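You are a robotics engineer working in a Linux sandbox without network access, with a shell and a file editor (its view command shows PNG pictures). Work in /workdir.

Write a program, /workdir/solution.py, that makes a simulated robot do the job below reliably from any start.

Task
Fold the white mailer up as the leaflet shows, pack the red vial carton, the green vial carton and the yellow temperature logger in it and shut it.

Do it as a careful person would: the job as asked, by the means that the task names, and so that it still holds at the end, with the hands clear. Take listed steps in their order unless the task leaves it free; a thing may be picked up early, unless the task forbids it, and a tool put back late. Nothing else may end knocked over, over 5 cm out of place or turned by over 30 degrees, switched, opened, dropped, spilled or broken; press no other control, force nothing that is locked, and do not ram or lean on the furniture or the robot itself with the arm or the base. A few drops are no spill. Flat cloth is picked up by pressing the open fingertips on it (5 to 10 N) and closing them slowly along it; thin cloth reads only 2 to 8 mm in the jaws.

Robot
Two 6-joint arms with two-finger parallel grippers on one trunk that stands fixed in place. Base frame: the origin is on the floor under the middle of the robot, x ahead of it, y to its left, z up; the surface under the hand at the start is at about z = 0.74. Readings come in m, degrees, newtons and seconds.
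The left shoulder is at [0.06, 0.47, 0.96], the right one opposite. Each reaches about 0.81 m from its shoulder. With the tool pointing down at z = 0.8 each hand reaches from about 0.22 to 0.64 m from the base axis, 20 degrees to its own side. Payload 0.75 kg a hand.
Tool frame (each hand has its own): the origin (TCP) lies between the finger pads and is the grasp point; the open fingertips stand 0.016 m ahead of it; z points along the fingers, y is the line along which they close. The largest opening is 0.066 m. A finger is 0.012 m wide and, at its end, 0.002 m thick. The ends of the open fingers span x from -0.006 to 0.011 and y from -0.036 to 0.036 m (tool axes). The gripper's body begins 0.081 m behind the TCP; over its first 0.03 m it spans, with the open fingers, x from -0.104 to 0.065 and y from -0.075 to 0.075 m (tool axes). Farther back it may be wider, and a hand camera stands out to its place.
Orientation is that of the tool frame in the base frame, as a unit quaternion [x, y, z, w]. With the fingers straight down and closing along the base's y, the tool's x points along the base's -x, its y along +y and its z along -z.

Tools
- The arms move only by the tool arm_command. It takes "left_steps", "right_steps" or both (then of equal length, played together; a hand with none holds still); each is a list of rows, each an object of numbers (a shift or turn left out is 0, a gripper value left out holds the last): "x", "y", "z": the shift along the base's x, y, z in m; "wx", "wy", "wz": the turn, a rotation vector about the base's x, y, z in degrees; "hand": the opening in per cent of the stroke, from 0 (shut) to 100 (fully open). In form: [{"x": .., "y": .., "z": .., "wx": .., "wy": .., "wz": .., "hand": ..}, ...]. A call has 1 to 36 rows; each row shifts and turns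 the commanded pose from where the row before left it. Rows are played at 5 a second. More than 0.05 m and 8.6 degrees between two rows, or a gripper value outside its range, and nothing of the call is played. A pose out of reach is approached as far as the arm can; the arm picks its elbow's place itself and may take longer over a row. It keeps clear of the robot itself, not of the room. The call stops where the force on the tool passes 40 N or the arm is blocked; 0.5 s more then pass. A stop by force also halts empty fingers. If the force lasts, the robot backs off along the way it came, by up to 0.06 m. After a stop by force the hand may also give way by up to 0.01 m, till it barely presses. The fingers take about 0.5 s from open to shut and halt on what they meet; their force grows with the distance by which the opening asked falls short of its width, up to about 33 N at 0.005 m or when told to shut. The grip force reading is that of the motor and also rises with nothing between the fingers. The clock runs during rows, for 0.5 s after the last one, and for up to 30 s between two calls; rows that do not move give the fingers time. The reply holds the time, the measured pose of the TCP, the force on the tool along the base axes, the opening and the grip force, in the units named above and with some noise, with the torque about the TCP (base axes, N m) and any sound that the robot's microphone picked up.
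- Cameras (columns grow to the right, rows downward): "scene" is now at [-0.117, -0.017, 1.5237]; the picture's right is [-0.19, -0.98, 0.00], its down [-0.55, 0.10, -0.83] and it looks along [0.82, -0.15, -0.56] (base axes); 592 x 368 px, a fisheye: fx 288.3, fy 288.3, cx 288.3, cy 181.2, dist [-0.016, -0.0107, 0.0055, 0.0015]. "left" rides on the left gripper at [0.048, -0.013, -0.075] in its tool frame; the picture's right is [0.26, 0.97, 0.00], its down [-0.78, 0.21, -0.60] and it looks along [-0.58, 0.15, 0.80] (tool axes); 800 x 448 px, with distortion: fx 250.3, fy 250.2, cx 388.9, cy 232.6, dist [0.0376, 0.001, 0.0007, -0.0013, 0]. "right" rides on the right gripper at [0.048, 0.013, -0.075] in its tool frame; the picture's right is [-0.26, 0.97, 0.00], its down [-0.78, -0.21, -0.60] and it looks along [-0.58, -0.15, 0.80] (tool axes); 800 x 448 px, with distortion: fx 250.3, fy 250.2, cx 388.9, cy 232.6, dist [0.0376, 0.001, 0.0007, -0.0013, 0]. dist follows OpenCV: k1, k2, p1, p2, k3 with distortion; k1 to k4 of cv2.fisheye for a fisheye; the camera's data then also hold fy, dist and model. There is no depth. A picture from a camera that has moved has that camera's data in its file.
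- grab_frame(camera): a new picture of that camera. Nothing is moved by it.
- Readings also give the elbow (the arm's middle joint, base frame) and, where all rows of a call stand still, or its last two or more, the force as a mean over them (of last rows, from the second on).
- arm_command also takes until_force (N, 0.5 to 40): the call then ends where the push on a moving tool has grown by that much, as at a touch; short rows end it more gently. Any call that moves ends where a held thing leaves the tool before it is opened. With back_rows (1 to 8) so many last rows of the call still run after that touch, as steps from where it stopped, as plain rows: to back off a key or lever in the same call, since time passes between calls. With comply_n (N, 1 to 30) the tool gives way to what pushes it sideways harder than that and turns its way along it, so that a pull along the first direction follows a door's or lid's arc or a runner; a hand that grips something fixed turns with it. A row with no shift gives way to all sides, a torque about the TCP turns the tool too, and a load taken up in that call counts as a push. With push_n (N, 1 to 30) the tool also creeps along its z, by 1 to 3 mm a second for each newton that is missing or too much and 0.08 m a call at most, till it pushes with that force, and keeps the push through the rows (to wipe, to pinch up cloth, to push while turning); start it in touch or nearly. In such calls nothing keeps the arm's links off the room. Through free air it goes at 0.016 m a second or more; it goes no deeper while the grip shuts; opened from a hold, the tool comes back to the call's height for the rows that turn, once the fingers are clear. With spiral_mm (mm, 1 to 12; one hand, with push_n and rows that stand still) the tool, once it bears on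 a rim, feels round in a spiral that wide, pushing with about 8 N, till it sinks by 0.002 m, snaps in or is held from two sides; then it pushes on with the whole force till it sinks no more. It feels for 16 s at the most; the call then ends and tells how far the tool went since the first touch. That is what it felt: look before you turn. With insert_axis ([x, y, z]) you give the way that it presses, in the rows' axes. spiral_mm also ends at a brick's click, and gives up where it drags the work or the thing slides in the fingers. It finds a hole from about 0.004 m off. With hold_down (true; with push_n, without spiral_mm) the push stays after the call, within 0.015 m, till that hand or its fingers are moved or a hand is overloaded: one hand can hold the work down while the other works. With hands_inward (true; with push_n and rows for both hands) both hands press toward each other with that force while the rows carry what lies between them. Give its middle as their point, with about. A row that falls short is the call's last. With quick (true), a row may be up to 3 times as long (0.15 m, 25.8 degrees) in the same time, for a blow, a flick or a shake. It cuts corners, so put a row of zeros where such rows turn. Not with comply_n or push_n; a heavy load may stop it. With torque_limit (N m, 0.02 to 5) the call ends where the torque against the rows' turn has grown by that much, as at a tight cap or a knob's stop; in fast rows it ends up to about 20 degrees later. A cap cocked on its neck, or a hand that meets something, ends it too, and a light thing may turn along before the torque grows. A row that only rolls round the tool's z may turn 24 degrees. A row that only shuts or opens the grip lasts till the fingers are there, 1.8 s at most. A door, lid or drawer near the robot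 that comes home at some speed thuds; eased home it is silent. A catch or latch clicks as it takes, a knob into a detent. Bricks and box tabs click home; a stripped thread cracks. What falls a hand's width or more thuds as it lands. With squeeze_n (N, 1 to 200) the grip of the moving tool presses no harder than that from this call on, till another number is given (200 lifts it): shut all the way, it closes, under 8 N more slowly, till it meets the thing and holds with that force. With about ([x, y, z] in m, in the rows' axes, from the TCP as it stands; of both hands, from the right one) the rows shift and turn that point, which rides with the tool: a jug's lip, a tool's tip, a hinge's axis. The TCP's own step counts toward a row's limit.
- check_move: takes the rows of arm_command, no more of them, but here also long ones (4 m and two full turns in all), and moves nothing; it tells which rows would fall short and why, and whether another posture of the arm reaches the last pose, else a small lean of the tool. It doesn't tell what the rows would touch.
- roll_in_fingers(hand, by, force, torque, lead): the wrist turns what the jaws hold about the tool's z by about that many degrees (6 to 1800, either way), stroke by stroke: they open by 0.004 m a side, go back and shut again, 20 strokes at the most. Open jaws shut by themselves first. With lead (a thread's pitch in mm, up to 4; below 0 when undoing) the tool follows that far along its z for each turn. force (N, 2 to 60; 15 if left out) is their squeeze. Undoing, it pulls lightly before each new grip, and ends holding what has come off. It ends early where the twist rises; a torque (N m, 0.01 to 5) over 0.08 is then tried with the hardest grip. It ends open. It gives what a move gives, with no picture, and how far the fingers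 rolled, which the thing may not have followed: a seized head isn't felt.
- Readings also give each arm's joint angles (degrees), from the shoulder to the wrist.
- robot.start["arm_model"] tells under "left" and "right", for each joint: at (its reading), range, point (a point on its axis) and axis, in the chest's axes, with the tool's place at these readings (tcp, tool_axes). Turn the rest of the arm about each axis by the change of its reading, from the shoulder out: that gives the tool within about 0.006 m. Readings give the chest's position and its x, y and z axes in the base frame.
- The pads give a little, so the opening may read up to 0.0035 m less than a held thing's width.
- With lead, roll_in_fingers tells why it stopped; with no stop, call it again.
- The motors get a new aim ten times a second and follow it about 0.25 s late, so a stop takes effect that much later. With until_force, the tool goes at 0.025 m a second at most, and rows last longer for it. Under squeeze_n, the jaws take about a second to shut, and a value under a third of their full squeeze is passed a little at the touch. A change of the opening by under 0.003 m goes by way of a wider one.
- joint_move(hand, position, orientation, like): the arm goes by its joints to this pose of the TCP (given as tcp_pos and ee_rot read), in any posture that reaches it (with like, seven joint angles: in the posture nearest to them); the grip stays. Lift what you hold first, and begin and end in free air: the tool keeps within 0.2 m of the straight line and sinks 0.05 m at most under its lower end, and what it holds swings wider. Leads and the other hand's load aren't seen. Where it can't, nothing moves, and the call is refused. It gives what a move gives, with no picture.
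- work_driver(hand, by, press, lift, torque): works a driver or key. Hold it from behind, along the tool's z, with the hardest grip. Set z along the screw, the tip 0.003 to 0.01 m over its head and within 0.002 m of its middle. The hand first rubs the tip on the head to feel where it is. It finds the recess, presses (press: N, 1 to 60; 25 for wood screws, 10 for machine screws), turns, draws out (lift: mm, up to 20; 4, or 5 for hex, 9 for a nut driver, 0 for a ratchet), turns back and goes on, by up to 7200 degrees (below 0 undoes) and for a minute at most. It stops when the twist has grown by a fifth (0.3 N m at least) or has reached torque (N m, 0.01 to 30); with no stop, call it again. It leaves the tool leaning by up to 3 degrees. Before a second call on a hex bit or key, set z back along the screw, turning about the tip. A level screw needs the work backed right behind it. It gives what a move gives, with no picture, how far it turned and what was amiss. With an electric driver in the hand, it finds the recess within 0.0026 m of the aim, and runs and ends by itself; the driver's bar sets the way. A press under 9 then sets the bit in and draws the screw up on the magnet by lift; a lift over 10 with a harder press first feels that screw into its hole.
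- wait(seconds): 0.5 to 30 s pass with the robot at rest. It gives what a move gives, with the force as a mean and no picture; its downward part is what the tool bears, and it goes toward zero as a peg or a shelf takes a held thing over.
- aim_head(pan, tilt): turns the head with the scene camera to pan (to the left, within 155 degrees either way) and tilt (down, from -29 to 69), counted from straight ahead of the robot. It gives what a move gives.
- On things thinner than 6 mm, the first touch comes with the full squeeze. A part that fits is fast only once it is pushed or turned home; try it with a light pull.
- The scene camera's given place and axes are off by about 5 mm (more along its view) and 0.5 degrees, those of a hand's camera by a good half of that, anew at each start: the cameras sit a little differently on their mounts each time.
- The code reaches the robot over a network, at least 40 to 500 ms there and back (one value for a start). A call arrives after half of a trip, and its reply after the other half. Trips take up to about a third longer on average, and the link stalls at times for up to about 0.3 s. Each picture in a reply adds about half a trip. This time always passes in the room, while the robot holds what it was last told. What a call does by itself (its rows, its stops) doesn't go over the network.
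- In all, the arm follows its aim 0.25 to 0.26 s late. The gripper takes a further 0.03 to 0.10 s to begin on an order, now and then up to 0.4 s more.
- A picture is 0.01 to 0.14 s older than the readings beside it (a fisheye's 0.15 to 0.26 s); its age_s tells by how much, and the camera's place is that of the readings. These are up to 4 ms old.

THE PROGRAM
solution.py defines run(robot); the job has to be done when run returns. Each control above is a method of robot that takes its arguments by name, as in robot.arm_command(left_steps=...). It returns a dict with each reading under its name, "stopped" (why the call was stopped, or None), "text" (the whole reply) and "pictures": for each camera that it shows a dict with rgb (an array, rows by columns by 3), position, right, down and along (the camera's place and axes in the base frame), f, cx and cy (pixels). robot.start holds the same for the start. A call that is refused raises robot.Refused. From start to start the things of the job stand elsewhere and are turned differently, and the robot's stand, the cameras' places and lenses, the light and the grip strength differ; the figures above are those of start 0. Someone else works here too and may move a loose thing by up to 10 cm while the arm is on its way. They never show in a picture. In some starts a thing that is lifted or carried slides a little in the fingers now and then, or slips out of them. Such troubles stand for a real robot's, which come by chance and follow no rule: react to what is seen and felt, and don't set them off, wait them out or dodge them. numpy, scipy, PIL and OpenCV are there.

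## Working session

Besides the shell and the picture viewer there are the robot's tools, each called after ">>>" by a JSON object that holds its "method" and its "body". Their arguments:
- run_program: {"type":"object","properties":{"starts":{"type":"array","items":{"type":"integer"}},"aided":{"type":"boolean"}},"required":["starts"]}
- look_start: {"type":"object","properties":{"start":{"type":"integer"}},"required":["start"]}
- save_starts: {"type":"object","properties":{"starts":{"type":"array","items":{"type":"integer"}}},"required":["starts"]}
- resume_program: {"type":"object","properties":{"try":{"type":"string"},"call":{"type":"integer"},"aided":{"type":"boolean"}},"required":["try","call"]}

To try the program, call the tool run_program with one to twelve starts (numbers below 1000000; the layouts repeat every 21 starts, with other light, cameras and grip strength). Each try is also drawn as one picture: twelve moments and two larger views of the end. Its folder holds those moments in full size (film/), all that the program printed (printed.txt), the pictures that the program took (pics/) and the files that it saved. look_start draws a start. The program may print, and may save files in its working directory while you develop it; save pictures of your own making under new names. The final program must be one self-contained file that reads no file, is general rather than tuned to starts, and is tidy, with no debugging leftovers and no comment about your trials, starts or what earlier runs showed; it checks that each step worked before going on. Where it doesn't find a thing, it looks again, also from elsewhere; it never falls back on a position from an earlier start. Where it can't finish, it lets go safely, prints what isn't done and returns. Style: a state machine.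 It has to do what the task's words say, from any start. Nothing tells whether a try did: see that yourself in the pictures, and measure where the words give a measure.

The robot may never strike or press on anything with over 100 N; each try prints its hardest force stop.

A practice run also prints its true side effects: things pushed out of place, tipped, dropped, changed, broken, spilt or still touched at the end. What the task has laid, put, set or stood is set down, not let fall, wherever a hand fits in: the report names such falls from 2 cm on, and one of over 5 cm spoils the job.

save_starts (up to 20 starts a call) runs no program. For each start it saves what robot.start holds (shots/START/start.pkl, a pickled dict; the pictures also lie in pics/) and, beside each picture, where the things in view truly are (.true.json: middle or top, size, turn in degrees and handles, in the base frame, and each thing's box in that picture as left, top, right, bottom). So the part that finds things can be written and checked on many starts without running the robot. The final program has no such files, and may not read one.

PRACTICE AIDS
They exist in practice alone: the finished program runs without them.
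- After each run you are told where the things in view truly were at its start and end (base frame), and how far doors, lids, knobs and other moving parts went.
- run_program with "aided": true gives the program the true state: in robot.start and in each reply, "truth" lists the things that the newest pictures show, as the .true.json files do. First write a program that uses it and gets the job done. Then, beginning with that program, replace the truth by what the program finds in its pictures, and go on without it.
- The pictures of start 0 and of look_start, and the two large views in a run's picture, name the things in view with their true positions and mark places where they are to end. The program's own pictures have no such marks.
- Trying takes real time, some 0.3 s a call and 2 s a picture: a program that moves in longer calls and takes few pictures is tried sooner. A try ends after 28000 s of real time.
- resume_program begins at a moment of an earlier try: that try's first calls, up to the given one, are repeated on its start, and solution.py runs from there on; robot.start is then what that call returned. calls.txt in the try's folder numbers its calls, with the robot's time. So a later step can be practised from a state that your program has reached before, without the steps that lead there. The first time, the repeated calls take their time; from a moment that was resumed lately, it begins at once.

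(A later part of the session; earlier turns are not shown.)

```bash
cd /workdir; sed -n '/== left ears/,$p' runs/082_start0/trace.txt | grep -v -e watch -e 'look$' -e 'go$' | cut -c1-170 | tail -42; echo; sed -n '/== green/,/== shut/p' runs/082_start1/trace.txt | grep -v -e 'look$' | cut -c1-190
```

```text
== left ears @235 t323
236 travel/grip
237 press_down/travel L -13,291,180 off -0,1,1 F 4,-0,-6 w66.2 R -4,-43,83 off 17,246,-99 F -7,-8,2 w30.0
238 hold/press_down R -1,-26,3 off -1,-1,-3 F 2,0,3 w30.0
239 press_down/settle R -1,-26,3 off -1,-1,-3 F 4,6,-4 w30.0
240 hold/press_down R -1,-25,2 off -1,-0,-3 F 7,8,3 w30.0
241 stand_inside/grip R -1,-26,3 off -1,-1,-2 F 1,2,2 w50.9 [white 370,-41,1,-90,0]
242 take_hold/stand_inside
  #16 locate/track box 370,-42,0 moved -9,-1,-0 
245 travel/grip L -6,292,182 off -1,1,3 F 2,-1,-4 w0.0
246 wrap/travel L -18,230,168 off -13,-62,-11 F -8,4,2 w0.0
247 wrap/travel L 40,339,56 off 58,109,-113 F 1,0,6 w0.0
248 wrap/travel L -102,191,111 off -142,-149,55 F 1,-1,5 w0.0 R 8,-25,2 off -1,-2,-3 F 5,5,15 w50.9
249 fold_ear/wrap L -106,112,28 off 0,0,-2 F -4,4,7 w0.0
250 fold_ear/wrap L -55,70,26 off -1,0,-3 F 6,-5,-10 w0.0 R 16,-37,2 off 7,-14,-3 F 5,-7,22 w50.8 [white 383,-59,1,-99,0] Lfe=5 back=81 front=91 lid=-47
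251 fold_ear/wrap L -40,160,89 off -0,-0,-2 F 7,-4,-9 w46.2 R 15,-36,2 off 6,-12,-3 F 5,-5,20 w50.7 [white 384,-57,1,-101,0] front=94
253 travel/grip L 1,290,180 off -1,0,0 F 9,-0,-6 w66.0
  #17 locate/track box 384,-57,-11 moved 14,-15,-11 Lfe=5
256 travel/grip
257 wrap/travel L -108,192,110 off -38,-106,-70 F -6,4,5 w0.0
258 fold_ear/wrap L -106,112,29 off -0,0,-1 F -4,5,6 w0.0 R 5,-20,2 off 8,-11,-3 F 5,-4,20 w50.8
259 fold_ear/wrap L -54,66,29 off -1,-4,-1 F 9,-10,-4 w4.7 R 1,-16,2 off 4,-7,-3 F 3,-2,18 w50.8 [white 380,-53,1,-101,0] Lfe=172 front=88
260 fold_ear/wrap L -40,160,88 off -1,0,-4 F 8,-5,-8 w45.3 Lfe=90 front=92
262 travel/grip L -54,285,178 off -0,0,1 F 9,-1,-6 w65.5
  #18 locate/track box 380,-53,-11 moved -5,3,-0 Lfe=90
265 travel/grip
266 wrap/travel L -53,281,401 off -2,0,223 F 1,-1,-6 w0.3
267 wrap/travel L 101,193,104 off 154,-89,-297 F -12,6,4 w0.3
268 fold_ear/wrap L 104,112,26 off -1,0,-4 F -13,7,6 w0.3
269 fold_ear/wrap L 52,70,30 off -1,0,0 F -11,8,7 w3.4 R 1,-18,2 off -1,-6,-3 F 0,-1,20 w50.3 [white 374,-51,1,-98,0] Lbe=6 Lwing=15
270 fold_ear/wrap L 38,161,84 off -2,1,-7 F 10,-5,-8 w46.6 R -0,-18,2 off -2,-5,-3 F 0,-2,20 w50.7 Lwing=9
272 travel/grip L -57,285,179 off -1,1,1 F 10,-1,-6 w65.9
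  #19 locate/track box 373,-50,-7 moved -7,2,4 Lbe=6
275 travel/grip L -29,285,179 off -1,0,1 F 4,-2,-5 w0.0 R 6,-20,2 off -2,-5,-3 F -1,-3,20 w50.7
276 wrap/travel L 102,192,105 off 129,-93,-73 F -9,3,4 w0.0
277 fold_ear/wrap L 104,112,26 off -2,0,-4 F -10,6,6 w0.0 R 6,-20,2 off -2,-5,-3 F -1,-0,19 w50.8
278 fold_ear/wrap L 56,72,30 off 2,2,1 F -9,8,9 w3.0 R 3,-19,2 off -5,-5,-3 F -3,-1,20 w50.2 [white 370,-49,1,-95,0] Lbe=8 back=82 Lwing=11
279 fold_ear/wrap L 38,161,85 off -2,1,-6 F 10,-5,-8 w46.4 R 2,-18,2 off -6,-4,-3 F -3,-1,21 w50.7 [white 367,-47,1,-93,0] Lwing=9
281 travel/grip
  #20 locate/track box 368,-47,-3 moved -5,2,4 Lbe=8

== green @540 t805
541 travel/grip L -7,290,183 off -1,1,2 F 1,-1,-3 w52.0
542 carry/travel L 19,297,137 off 24,8,-45 F -12,2,0 w52.0
543 carry/travel L 139,309,155 off 120,12,18 F -15,7,-2 w52.0
544 carry/travel L 141,212,77 off 2,-97,-78 F -15,10,0 w52.0
547 pack/carry L 141,226,11 off 0,1,-4 F 2,-2,3 w52.0
548 carry/settle L 138,229,4 off -3,4,-11 F 14,-10,-6 w52.0
549 carry/grip
550 pack/carry L -2,-38,95 off -2,2,-5 F -8,17,0 w30.8 [green 362,-25,106,179,1]
551 carry/settle L 0,-40,98 off 0,0,-2 F -8,15,-2 w30.8 [green 364,-27,108,179,1]
552 pack/carry L 1,-37,26 off 1,3,-5 F 0,-0,3 w30.8 [green 364,-24,37,179,1]
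553 carry/settle L 0,-38,26 off 0,2,-5 F 6,-11,-3 w30.8
554 carry/settle L -3,-38,25 off -3,2,-6 F 2,1,-5 w30.8 [green 361,-25,36,179,1]
555 pack/carry L -3,-39,16 off -3,1,-3 F -3,6,6 w30.8 [green 361,-26,27,179,1]
556 carry/grip L -2,-39,13 off -2,1,-6 F -1,1,3 w37.9 [green 360,-26,19,179,0] [yellow 366,21,12,0,0]
557 pack/carry L -10,-37,116 off -3,3,-13 F 0,0,-6 w37.9 R 2,-290,181 off -0,-1,1 F 0,-1,0 w66.0 [green 360,-24,19,179,0]
558 watch/travel L -38,-38,179 off -31,2,50 F 1,-0,-5 w37.9
559 watch/travel L -12,159,133 off 27,197,-47 F 13,-8,-2 w37.9
560 watch/travel L -7,289,180 off 5,129,48 F 9,0,-5 w37.9
561 travel/grip L -7,289,181 off 0,1,1 F 9,2,-6 w65.6
  #46 locate/track box 371,12,-1 moved 0,0,0 
== red @564 t841
565 travel/grip
566 carry/travel L 141,353,77 off 148,64,-103 F -9,3,3 w51.9
569 pack/carry L 169,353,13 off 1,1,-2 F -4,0,4 w51.9
570 carry/settle L 164,352,11 off -4,-0,-4 F 10,-2,-6 w51.9
571 carry/grip L 163,352,10 off -5,0,-5 F 6,-2,-0 w30.8
572 pack/carry L -1,42,96 off -1,2,-4 F -7,12,0 w30.8 [red 375,55,102,-1,1]
573 carry/settle L -0,39,97 off -0,-1,-3 F -0,3,-4 w30.8 [red 375,52,103,-1,1]
574 pack/carry L -1,39,32 off -1,-1,1 F 2,-2,6 w30.8 [red 374,52,37,-1,1]
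575 carry/settle L -0,39,31 off -0,-1,-0 F 2,-5,10 w30.8
576 carry/settle L 0,39,31 off 0,-1,0 F -7,10,5 w30.8 [red 376,53,37,-1,1] [yellow 366,21,13,0,3]
577 pack/carry L 4,37,30 off 4,-3,11 F -2,3,18 w30.9 [red 379,51,36,-1,3] [yellow 367,21,12,0,0]
578 carry/grip L 3,38,23 off 3,-2,4 F -3,5,10 w40.9 [white 370,13,1,-91,0] [red 379,53,31,-1,31]
579 pack/carry L -9,42,121 off -2,2,-8 F -1,0,-6 w40.8 [red 367,56,129,-1,30] [yellow 365,25,12,-1,0]
580 watch/travel L -38,43,190 off -31,3,61 F -0,-0,-6 w40.8 [red 339,57,199,-2,28]
581 watch/travel L -47,197,134 off -9,153,-57 F 11,-6,-3 w40.8 [red 326,220,140,133,12]
582 watch/travel L -7,290,180 off 41,93,47 F 10,2,-6 w40.8 [red 367,307,190,-88,59]
<583> travel/grip heard: thud
583 travel/grip L -7,290,180 off -0,0,0 F 8,1,-5 w65.7 [red 333,281,16,-116,0]
  #48 locate/track box 370,13,-1 moved -1,1,-0 
== shut @586 t874
```

```bash
cd /workdir; ls -l --time-style=full-iso runs/082_start?/ck_* runs/082_start?/trace.txt | awk '{print $7,$9}' | sort | cut -c1-8,19- | tr '\n' ' '; echo; ls -l --time-style=full-iso runs/082_start1/pics | awk 'NR%25==2{print $7,$9}' | cut -c1-8,19- | tr '\n' ' '; echo; sed -n '/== logger/,/== green/p' runs/082_start1/trace.txt | grep -e carry -e '#' | cut -c1-150; grep '#' runs/082_start1/trace.txt | sed 's/locate.track //' | cut -c1-90 | paste - - | column -t -s$'\t'; head -5 runs/082_start1/calls.txt; du -sh runs/082_start1/*.pkl runs/082_start1/pics | tail -2
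```

```text
15:58:22 runs/082_start0/ck_0.pkl 15:58:23 runs/082_start1/ck_0.pkl 15:58:58 runs/082_start0/ck_18.pkl 15:59:01 runs/082_start1/ck_18.pkl 15:59:32 runs/082_start0/ck_35.pkl 15:59:36 runs/082_start1/ck_34.pkl 16:00:51 runs/082_start0/ck_71.pkl 16:01:06 runs/082_start1/ck_74.pkl 16:03:37 runs/082_start0/ck_133.pkl 16:04:05 runs/082_start1/ck_137.pkl 16:05:24 runs/082_start0/ck_177.pkl 16:05:56 runs/082_start1/ck_182.pkl 16:07:38 runs/082_start0/ck_235.pkl 16:08:15 runs/082_start1/ck_241.pkl 16:10:26 runs/082_start1/ck_288.pkl 16:10:26 runs/082_start0/trace.txt 16:12:21 runs/082_start1/ck_330.pkl 16:14:25 runs/082_start1/ck_385.pkl 16:16:31 runs/082_start1/ck_436.pkl 16:18:38 runs/082_start1/ck_479.pkl 16:19:46 runs/082_start1/ck_509.pkl 16:20:44 runs/082_start1/ck_540.pkl 16:21:33 runs/082_start1/ck_564.pkl 16:22:21 runs/082_start1/ck_586.pkl 16:24:16 runs/082_start1/trace.txt 
00:00:00 000_left.json 00:00:00 041_right.png 00:00:00 116_left.json 00:00:00 211_left.png 00:00:00 291_right.json 00:00:00 355_scene.png 00:00:00 420_scene.json 00:00:00 472_left.png 00:00:00 534_scene.json 00:00:00 581_left.png 00:00:00 646_left.json 
  #42 locate/track box 371,12,-1 moved -0,0,-0 
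520 carry/travel L -7,290,182 off -1,1,0 F 4,-0,-5 w65.8 R 142,-431,68 off 140,-141,-111 F -10,-2,3 w55.6
523 pack/carry R 165,-427,4 off -1,0,-1 F -9,-1,4 w55.6
524 carry/settle R 167,-428,4 off -0,-0,-1 F -10,-1,3 w55.6
525 carry/grip R 167,-427,4 off 0,1,-1 F -3,0,4 w35.0 [yellow 531,-414,9,0,0]
526 pack/carry R -3,-4,85 off -3,-4,-5 F -7,-15,-0 w35.0 [yellow 364,10,86,-1,1]
527 carry/settle R 1,-1,87 off 1,-1,-3 F -8,-16,1 w35.0 [yellow 367,13,89,0,1]
528 pack/carry R 1,-2,17 off 1,-2,-4 F 1,4,3 w35.0 [yellow 367,11,19,-1,1]
529 carry/settle R -1,0,16 off -1,0,-5 F 0,0,-4 w35.0 [yellow 366,14,18,-1,0]
530 carry/settle L -7,290,183 off -2,1,1 F 3,-0,-2 w65.8 R -2,-1,18 off -2,-1,-3 F -2,-4,-5 w35.0
531 pack/carry R -0,1,10 off -0,1,1 F -4,-8,8 w35.0 [yellow 366,15,12,-1,0]
532 carry/grip R -1,2,10 off -1,2,1 F -2,-4,0 w42.3
533 pack/carry R -10,-3,108 off -3,-3,-11 F 0,-1,-6 w42.3 [yellow 366,13,12,0,0]
  #44 locate/track box 371,12,-1 moved 0,0,0 
1 1.6 s joint_move
2 2.9 s joint_move
3 4.3 s aim_head
4 4.4 s grab_frame
5 7.3 s arm_command
40M	runs/082_start1/log.pkl
43M	runs/082_start1/picsbash: column: command not found
```

```bash
cd /workdir && wc -l dev/*.py && cat dev/parts.txt && cat dev/kin.py dev/view.py
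```

```text
    37 dev/calib.py
   189 dev/debug.py
   476 dev/job.py
   121 dev/job0.py
   117 dev/kin.py
   129 dev/model.py
   438 dev/moves.py
   409 dev/rig.py
   239 dev/steps.py
     6 dev/track.py
   159 dev/view.py
  2320 total
kin view model rig calib track moves steps
import re
from collections import Counter

import numpy as np
import cv2
from scipy.ndimage import gaussian_filter, map_coordinates
from scipy.spatial import cKDTree
from scipy.spatial.transform import Rotation

SIDES = ('left', 'right')
JOINTS = [0, 1, 3, 4, 5, 6]          # the readings list a fixed joint too
UP = np.array([0, 0, 1.0])


class Trouble(Exception):
    """A step did not work."""


# ---------------------------------------------------------------- geometry

def mm(*p):
    return np.array(p, float) / 1000


def unit(v):
    v = np.asarray(v, float)
    return v / np.linalg.norm(v)


def cross(a, b):
    return np.array([a[1] * b[2] - a[2] * b[1], a[2] * b[0] - a[0] * b[2], a[0] * b[1] - a[1] * b[0]])


def rotm(w):
    """Rotation matrix of a rotation vector in radians."""
    return cv2.Rodrigues(np.asarray(w, float).reshape(3, 1))[0]


def rotv(R):
    return Rotation.from_matrix(R[:3, :3]).as_rotvec()


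def frame(p=(0, 0, 0), R=None):
    T = np.eye(4)
    T[:3, 3] = p
    if R is not None:
        T[:3, :3] = R
    return T


def inv(T):
    return frame(-T[:3, :3].T @ T[:3, 3], T[:3, :3].T)


def apply(T, P):
    return np.asarray(P, float) @ T[:3, :3].T + T[:3, 3]


def turn(axis, degrees, point=(0, 0, 0)):
    """The motion that turns about an axis through a point."""
    R = rotm(unit(axis) * np.radians(degrees))
    return frame(point - R @ np.asarray(point, float), R)


def shift(x, y, z):
    return frame((x, y, z))


def blend(A, B, t):
    R = rotm(t * rotv(B[:3, :3] @ A[:3, :3].T)) @ A[:3, :3]
    return frame(A[:3, 3] + t * (B[:3, 3] - A[:3, 3]), R)


def gap(A, B):
    """Distance (m) and angle (degrees) between two poses."""
    return np.linalg.norm(A[:3, 3] - B[:3, 3]), np.degrees(np.linalg.norm(rotv(A[:3, :3] @ B[:3, :3].T)))


class Chain:
    """Kinematics of one arm, from the model that the robot reports."""

    def __init__(self, model, chest):
        self.at = np.radians(np.array(model['at'])[JOINTS])
        self.limits = np.radians(np.array(model['range'])[JOINTS])
        self.points = apply(chest, np.array(model['point'])[JOINTS])
        self.axes = np.array([chest[:3, :3] @ unit(model['axis'][j]) for j in JOINTS])
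        self.tool = chest @ frame(model['tcp'], Rotation.from_matrix(np.array(model['tool_axes']).T).as_matrix())

    def links(self, q):
        """Tool pose, and a point on each joint's axis with that axis."""
        R, t, points, axes = np.eye(3), np.zeros(3), [], []
        for p, a, d in zip(self.points, self.axes, q - self.at):
            points.append(R @ p + t)
            axes.append(R @ a)
            R = R @ rotm(a * d)
            t = points[-1] - R @ p
        return frame(t, R) @ self.tool, np.array(points), np.array(axes)

    def fk(self, q):
        return self.links(q)[0]

    def jacobian(self, q):
        T, points, axes = self.links(q)
        return T, np.vstack([np.cross(axes, T[:3, 3] - points).T, axes.T])

    def ik(self, target, q):
        """Joint angles nearest to q for a tool pose, and what is left of the error (m)."""
        scale = np.array([1, 1, 1, 0.2, 0.2, 0.2])
        for _ in range(60):
            T, J = self.jacobian(q)
            e = np.r_[target[:3, 3] - T[:3, 3], rotv(target[:3, :3] @ T[:3, :3].T)] * scale
            if np.linalg.norm(e) < 2e-5:
                break
            J = J * scale[:, None]
            d = np.linalg.solve(J.T @ J + (1e-6 + 0.01 * e @ e) * np.eye(6), J.T @ e)
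            q = np.clip(q + d / max(1, np.abs(d).max() / 0.4), *self.limits.T)
        return q, np.linalg.norm(e)


# ---------------------------------------------------------------- pictures

class View:
    """One picture with its lens and the camera pose that the robot reported."""

    def __init__(self, pic):
        self.rgb = np.asarray(pic['rgb'])
        self.height, self.width = self.rgb.shape[:2]
        axes = np.array([pic['right'], pic['down'], pic['along']], float).T
        self.reported = frame(pic['position'], Rotation.from_matrix(axes).as_matrix())
        self.pose = self.reported
        self.focal = np.array([pic['f'], pic.get('fy', pic['f'])], float)
        self.centre = np.array([pic['cx'], pic['cy']], float)
        self.dist = np.r_[pic.get('dist', []), np.zeros(5)][:5]
        self.fisheye = pic.get('model') == 'fisheye'
        self.pale = gaussian_filter(self.rgb.min(2).astype(np.float32), 0.7)
        self.bright = gaussian_filter(self.rgb.max(2).astype(np.float32), 0.7)

    def pixels(self, X):
        """Pixels of points given in the camera's frame."""
        z = np.maximum(X[..., 2], 1e-3)
        x, y, k = X[..., 0] / z, X[..., 1] / z, self.dist
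        r2 = x * x + y * y
        if self.fisheye:
            r = np.sqrt(r2) + 1e-12
            t = np.arctan(r)
            s = t * (1 + k[0] * t ** 2 + k[1] * t ** 4 + k[2] * t ** 6 + k[3] * t ** 8) / r
            xd, yd = x * s, y * s
        else:
            r2 = np.minimum(r2, 20)
            s = 1 + k[0] * r2 + k[1] * r2 ** 2 + k[4] * r2 ** 3
            xd = x * s + 2 * k[2] * x * y + k[3] * (r2 + 2 * x * x)
            yd = y * s + k[2] * (r2 + 2 * y * y) + 2 * k[3] * x * y
        return np.stack([xd, yd], -1) * self.focal + self.centre

    def project(self, P):
        return self.pixels(apply(inv(self.pose), P))

    def inside(self, px, margin=3):
        return ((px[..., 0] > margin) & (px[..., 0] < self.width - 1 - margin)
                & (px[..., 1] > margin) & (px[..., 1] < self.height - 1 - margin))

    def rays(self, px):
        """Base-frame directions of pixels."""
        px = np.asarray(px, float).reshape(-1, 1, 2)
        K = np.array([[self.focal[0], 0, self.centre[0]], [0, self.focal[1], self.centre[1]], [0, 0, 1]])
        if self.fisheye:
            xy = cv2.fisheye.undistortPoints(px, K, self.dist[:4].copy())
        else:
            xy = cv2.undistortPoints(px, K, self.dist)
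        return np.c_[xy.reshape(-1, 2), np.ones(len(px))] @ self.pose[:3, :3].T

    def on_plane(self, px, z):
        d = self.rays(px)
        return self.pose[:3, 3] + d * ((z - self.pose[2, 3]) / np.minimum(d[:, 2], -1e-3))[:, None]

    def sample(self, image, px):
        return map_coordinates(image, [px[..., 1], px[..., 0]], order=1, mode='nearest')

    def normals(self, X, tangent, outward):
        """Pixels of edge points (camera frame) and the edges' outward normals in the picture."""
        px = self.pixels(X)
        t = self.pixels(X + 1e-3 * tangent) - px
        n = np.c_[t[:, 1], -t[:, 0]] / (np.linalg.norm(t, axis=1)[:, None] + 1e-9)
        side = ((self.pixels(X + 1e-3 * outward) - px) * n).sum(1)
        return px, n * np.where(side < 0, -1, 1)[:, None]

    def find_steps(self, image, px, n, reach, least, floor=None):
        """Along each normal, the strongest fall of the image (not to below floor): offsets, and which were found."""
        s = np.arange(-reach - 2, reach + 2.1, 0.5)
        line = self.sample(image, px[:, None] + n[:, None] * s[None, :, None])
        fall = line[:, :-4] - line[:, 4:]
        if floor is not None:
            fall = np.where(np.c_[line[:, 8:], np.repeat(line[:, -1:], 4, 1)] > floor, fall, 0)
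        k = np.clip(np.argmax(fall, 1), 1, fall.shape[1] - 2)
        i = np.arange(len(k))
        bend = fall[i, k - 1] - 2 * fall[i, k] + fall[i, k + 1]
        fine = 0.25 * (fall[i, k - 1] - fall[i, k + 1]) / np.where(bend < -1e-6, bend, -1e9)
        offset = s[2:-2][k] + np.clip(fine, -0.5, 0.5)
        return offset, (fall[i, k] > least) & (np.abs(offset) < reach) & self.inside(px)


def sample_edges(segments, spacing):
    """Points, tangents and outward normals along (start, end, outward) segments."""
    P, T, N = [], [], []
    for a, b, out in segments:
        a, b = np.asarray(a, float), np.asarray(b, float)
        n = max(1, int(np.linalg.norm(b - a) / spacing))
        for t in (np.arange(n) + 0.5) / n:
            P.append(a + t * (b - a))
            T.append(unit(b - a))
            N.append(out)
    return np.array(P), np.array(T), np.array(N, float)


def nudged(T, d):
    """A pose shifted by d[:3] and turned by d[3:] about its own origin, along the outer axes."""
    return frame(T[:3, 3] + d[:3], rotm(d[3:]) @ T[:3, :3])


def fit_camera(view, pose, edges, image, reaches, sigma, least, floor=None):
    """Camera pose (in the edges' frame) that lays the model's edges on the picture's.

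    Returns the pose, its information matrix, and the number of edge points that agree."""
    P, T, N = edges
    start, prior = pose, np.diag(1 / np.repeat(sigma, 3) ** 2)
    for reach in reaches:
        R = pose[:3, :3]
        X = apply(inv(pose), P)
        px, n = view.normals(X, T @ R, N @ R)
        offset, ok = view.find_steps(image, px, n, reach, least, floor)
        ok &= X[:, 2] > 0.02
        goal, n, Q = (px + n * offset[:, None])[ok], n[ok], P[ok]

        def misses(camera):
            return ((view.pixels(apply(inv(camera), Q)) - goal) * n).sum(1)

        for _ in range(4):
            r = misses(pose)
            J = np.stack([(misses(nudged(pose, d)) - r) / 1e-5 for d in np.eye(6) * 1e-5], 1)
            scale = 0.2 * reach + 0.1
            w = 1 / (scale ** 2 + r ** 2)
            info = J.T @ (J * w[:, None])
            away = np.r_[pose[:3, 3] - start[:3, 3], rotv(pose @ inv(start))]
            pose = nudged(pose, -np.linalg.solve(info + prior, J.T @ (w * r) + prior @ away))
    return pose, info, int((np.abs(misses(pose)) < 0.8).sum())


def finger_edges(width, shape=None):
    """The outline of both fingertips as the hand's own camera sees it, in the tool frame."""
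    far0, far1, near0, near1, pad, back, rise = FINGER if shape is None else shape
    segments = []
    for s in (-1, 1):
        y = width / 2
        segments += [((far0, s * (y + rise), 0.015), (far1, s * (y + pad), -0.012), (-1, 0, 0)),
                     ((near0, s * (y + rise + 0.002), 0.015), (near1, s * (y + back), -0.012), (1, s, 0))]
        segments += [((far0 + 0.002, s * (y + rise), 0.016), (near0 - 0.002, s * (y + rise), 0.016), (0, 0, 1))] * 3
    return sample_edges(segments, 0.0015)


FINGER = (-0.0018, -0.0111, 0.0085, 0.0144, 0.0026, 0.0124, 0.0002)


def fit_mount(view, mount, width, shape=None):
    """Where the camera sits on its hand, from the fingertips in its picture."""
    edges = P, T, N = finger_edges(width, shape)
    dark = -np.log(view.bright + 10)
    steps = np.arange(-0.009, 0.0091, 0.001)
    trials = np.stack(np.meshgrid(steps, steps, steps[::2]), -1).reshape(-1, 3)
    R = mount[:3, :3]
    X = apply(inv(mount), P)
    n = view.normals(X, T @ R, N @ R)[1]
    px = view.pixels(X[None] - trials[:, None])
    score = np.clip(view.sample(dark, px - 2 * n) - view.sample(dark, px + 2 * n), -0.3, 0.5).mean(1)
    guess = mount @ frame(trials[np.argmax(score)])
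    image = -np.minimum(view.bright, 140)
    return fit_camera(view, guess, edges, image, (5, 3, 2), (0.005, np.radians(0.02)), 4)
```

```bash
cd /workdir && cat dev/model.py dev/track.py dev/calib.py
```

```text
# ---------------------------------------------------------------- the mailer
# Its frame: origin on the table under the middle of the floor, x toward the lid, y left, z up.

CARD = 0.003
TABLE = 0.74
FACING = {'back': 1, 'front': -1}


def mirrored(half):
    return half + [(u, -v) for u, v in reversed(half)]


def build_panels():
    """name -> (parent, a point of the crease, its axis, outline), all as on the flat blank."""
    table = {'floor': (None, (0, 0), (1, 0), mirrored([(-54, 93), (54, 93)])),
             'front': ('floor', (-54, 0), (0, 1), mirrored([(-117, 90), (-54, 90)])),
             'back': ('floor', (54, 0), (0, -1), mirrored([(54, 90), (117, 90)])),
             'lid': ('back', (117, 0), (0, -1), mirrored([(117, 82), (221.5, 82)])),
             'tuck': ('lid', (221.5, 0), (0, -1),
                      mirrored([(221.5, 77.5), (258, 77.5), (268, 75), (275.5, 67), (277.5, 58)]))}
    ear = [(57, 90), (57, 135), (61, 139), (99.5, 139), (113.5, 114), (115, 90)]
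    for s, side in ((1, 'left'), (-1, 'right')):
        for name, parent, v, shape in (
                ('front ear', 'front', 90, [(-u, v) for u, v in reversed(ear)]),
                ('back ear', 'back', 90, ear),
                ('outer', 'floor', 93.2, [(-55, 93.2), (-55, 156.3), (55, 156.3), (55, 93.2)]),
                ('top', side + ' outer', 156.3, [(-51, 156.3), (-51, 163.1), (51, 163.1), (51, 156.3)]),
                ('inner', side + ' top', 163.1, [(-51, 163.1), (-48, 224), (48, 224), (51, 163.1)]),
                ('wing', 'lid', 82, [(120, 82), (125, 98), (135, 111), (148, 124), (164, 135.5), (196, 135.5),
                                     (215, 82)])):
            table[side + ' ' + name] = (parent, (0, s * v), (s, 0), [(a, s * b) for a, b in shape[::s]])
    return {name: (parent, np.r_[np.array(point) / 1000, CARD / 2], np.r_[axis, 0.0], np.array(shape) / 1000)
            for name, (parent, point, axis, shape) in table.items()}


PANELS = build_panels()
CREASES = list(PANELS)[1:]


def folded(name, angles):
    """Takes points of a panel from the flat blank to where they are with the creases at these angles."""
    parent, point, axis, _ = PANELS[name]
    if parent is None:
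        return np.eye(4)
    return folded(parent, angles) @ turn(axis, angles.get(name, 0), point)


def panel_grid(outline, spacing):
    """Points spread over a flat panel and round its rim."""
    low, high = outline.min(0), outline.max(0)
    grid = np.stack(np.meshgrid(*map(np.arange, low + spacing / 2, high, [spacing] * 2)), -1).reshape(-1, 2)
    inner = [p for p in grid if cv2.pointPolygonTest(np.float32(outline), tuple(p), False) > 0]
    rim = sample_edges([(a, b, 0) for a, b in zip(outline, np.roll(outline, -1, 0))], spacing)[0]
    points = np.vstack([outline, rim, *inner])
    return np.c_[points, np.full(len(points), CARD / 2)]


GRIDS = {name: panel_grid(panel[3], 0.012) for name, panel in PANELS.items()}


def blank_edges():
    """The flat blank's free edges and its slots."""
    runs = [[(277.5, 0), (277.5, 58), (275.5, 67), (268, 75), (258, 77.5), (224, 77.5)],
            [(214, 85), (196, 135.5), (164, 135.5), (148, 124), (135, 111), (125, 98)],
            [(114.8, 95), (113.5, 114), (99.5, 139), (62, 139)], [(55, 141), (55, 154)],
            [(50.7, 165), (48, 224), (40, 224)], [(14, 224), (-14, 224)], [(-40, 224), (-48, 224), (-50.7, 165)],
            [(-55, 154), (-55, 141)], [(-62, 139), (-99.5, 139), (-113.5, 114), (-114.8, 95)],
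            [(-117, 88), (-117, 13)]]
    runs += [[(u - 11.5, 89), (u + 11.5, 89), (u + 11.5, 84), (u - 11.5, 84), (u - 11.5, 89)] for u in (-27.5, 27.5)]
    segments = []
    for run in runs:
        for a, b in zip(run, run[1:]):
            du, dv = unit(np.subtract(b, a))
            for s in (1, -1):
                segments.append(((a[0] / 1e3, s * a[1] / 1e3, CARD), (b[0] / 1e3, s * b[1] / 1e3, CARD),
                                 (dv, -s * du, 0)))
    return sample_edges(segments, 0.004)


BLANK_EDGES = blank_edges()


def on_table(x, y, yaw, z=TABLE):
    return shift(x, y, z) @ turn((0, 0, 1), yaw)


def yaw_of(T):
    return np.degrees(np.arctan2(T[1, 0], T[0, 0]))


def find_blank(view):
    """Rough place of the flat blank in a picture, by laying its shape over the table's plane; or None."""
    cell = 0.004
    x, y = np.arange(-0.1, 0.85, cell), np.arange(-0.6, 0.6, cell)
    X, Y = np.meshgrid(x, y, indexing='ij')
    px = view.project(np.stack([X, Y, np.full_like(X, TABLE)], -1))
    grey = np.where(view.inside(px), view.sample(view.pale, px), 0)
    desk = grey[(X > 0.25) & (X < 0.62) & (np.abs(Y) < 0.45) & (grey > 0)]
    low, high = np.percentile(desk, [35, 93])
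    white = np.where(grey > (low + high) / 2, 1, np.where(grey > 0.65 * low, -1, 0)).astype(np.float32)
    half, best = 76, (0, None)
    for yaw in range(-90, 91, 3):
        R = turn((0, 0, 1), yaw)[:2, :2]
        shape = np.zeros((2 * half + 1,) * 2, np.uint8)
        for panel in PANELS.values():
            cv2.fillPoly(shape, [np.round((panel[3] @ R.T)[:, ::-1] / cell + half).astype(np.int32)], 1)
        kernel = 2.0 * shape - cv2.dilate(shape, np.ones((11, 11), np.uint8))
        score = cv2.filter2D(white, -1, kernel.astype(np.float32), borderType=cv2.BORDER_CONSTANT)
        i, j = np.unravel_index(np.argmax(score), score.shape)
        if score[i, j] / np.abs(kernel).sum() > best[0]:
            best = (score[i, j] / np.abs(kernel).sum(), on_table(x[i], y[j], yaw))
    return best[1] if best[0] > 0.4 else None


# ---------------------------------------------------------------- the things to pack

class Item:
    """A box-shaped thing; its frame lies on the table under its middle, with x along its length."""

    def __init__(self, name, size, hue):
        self.name, self.size, self.hue = name, mm(*size), hue
        self.pose = None
        self.packed = False

    def points(self):
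        steps = [np.linspace(-0.5, 0.5, 5), np.linspace(-0.5, 0.5, 3), np.linspace(0, 1, 3)]
        return apply(self.pose, np.stack(np.meshgrid(*steps), -1).reshape(-1, 3) * self.size)


def track(rig, views, loose): pass
def find_items(rig, view): pass
def find_board(rig, view): pass
def sight_item(rig, item, hand): pass


# ---------------------------------------------------------------- calibration on the flat blank

def sight_blank(view, box, wide=True):
    """Fits the flat blank in a hand's picture. Returns the camera's pose in its frame and the fit's weight."""
    floor = 0.55 * np.median(view.pale[view.pale > 45])
    reaches = (30, 20, 12, 8, 5, 3, 3) if wide else (10, 6, 4, 3, 3)
    pose, info, count = fit_camera(view, inv(box) @ view.pose, BLANK_EDGES, view.pale, reaches,
                                   (0.006, np.radians(1.5)), 14, min(floor, 48))
    return (pose, info) if count > 90 else None


def calibrate(hands, sightings, box):
    """Finds the arms' errors and the blank's place that agree best with all sightings."""
    from_x = lambda x: shift(0, 0, x[3]) @ box @ shift(x[0], x[1], 0) @ turn((0, 0, 1), np.degrees(x[2]))
    size = len(ERROR_SIGMA)
    play = np.diag(np.r_[[0.0007] * 3, [np.radians(0.15)] * 3] ** 2)
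    weights = [np.linalg.cholesky(np.linalg.inv(4 * np.linalg.inv(info) + play)).T for _, _, info in sightings]

    def residuals(x):
        errors = {hand: x[4 + size * i:4 + size * (i + 1)] for i, hand in enumerate(hands)}
        out = [x[:4] / (0.05, 0.05, 0.2, 0.002)] + [e / ERROR_SIGMA for e in errors.values()]
        for (view, pose, _), weight in zip(sightings, weights):
            model = inv(from_x(x)) @ view.hand.camera(view.q, errors[view.hand])
            out.append(weight @ np.r_[model[:3, 3] - pose[:3, 3], rotv(model @ inv(pose))])
        return np.concatenate(out)

    x = np.r_[np.zeros(4), np.concatenate([hand.error for hand in hands])]
    for _ in range(3):
        r = residuals(x)
        J = np.stack([(residuals(x + d) - r) / 1e-5 for d in np.eye(len(x)) * 1e-5], 1)
        w = 1 / np.sqrt(1 + (r / 3) ** 2)
        x = x - np.linalg.lstsq(J * w[:, None], r * w, rcond=None)[0]
    for i, hand in enumerate(hands):
        hand.error = x[4 + size * i:4 + size * (i + 1)]
    return from_x(x), float(np.sqrt(np.mean(residuals(x) ** 2)))
```

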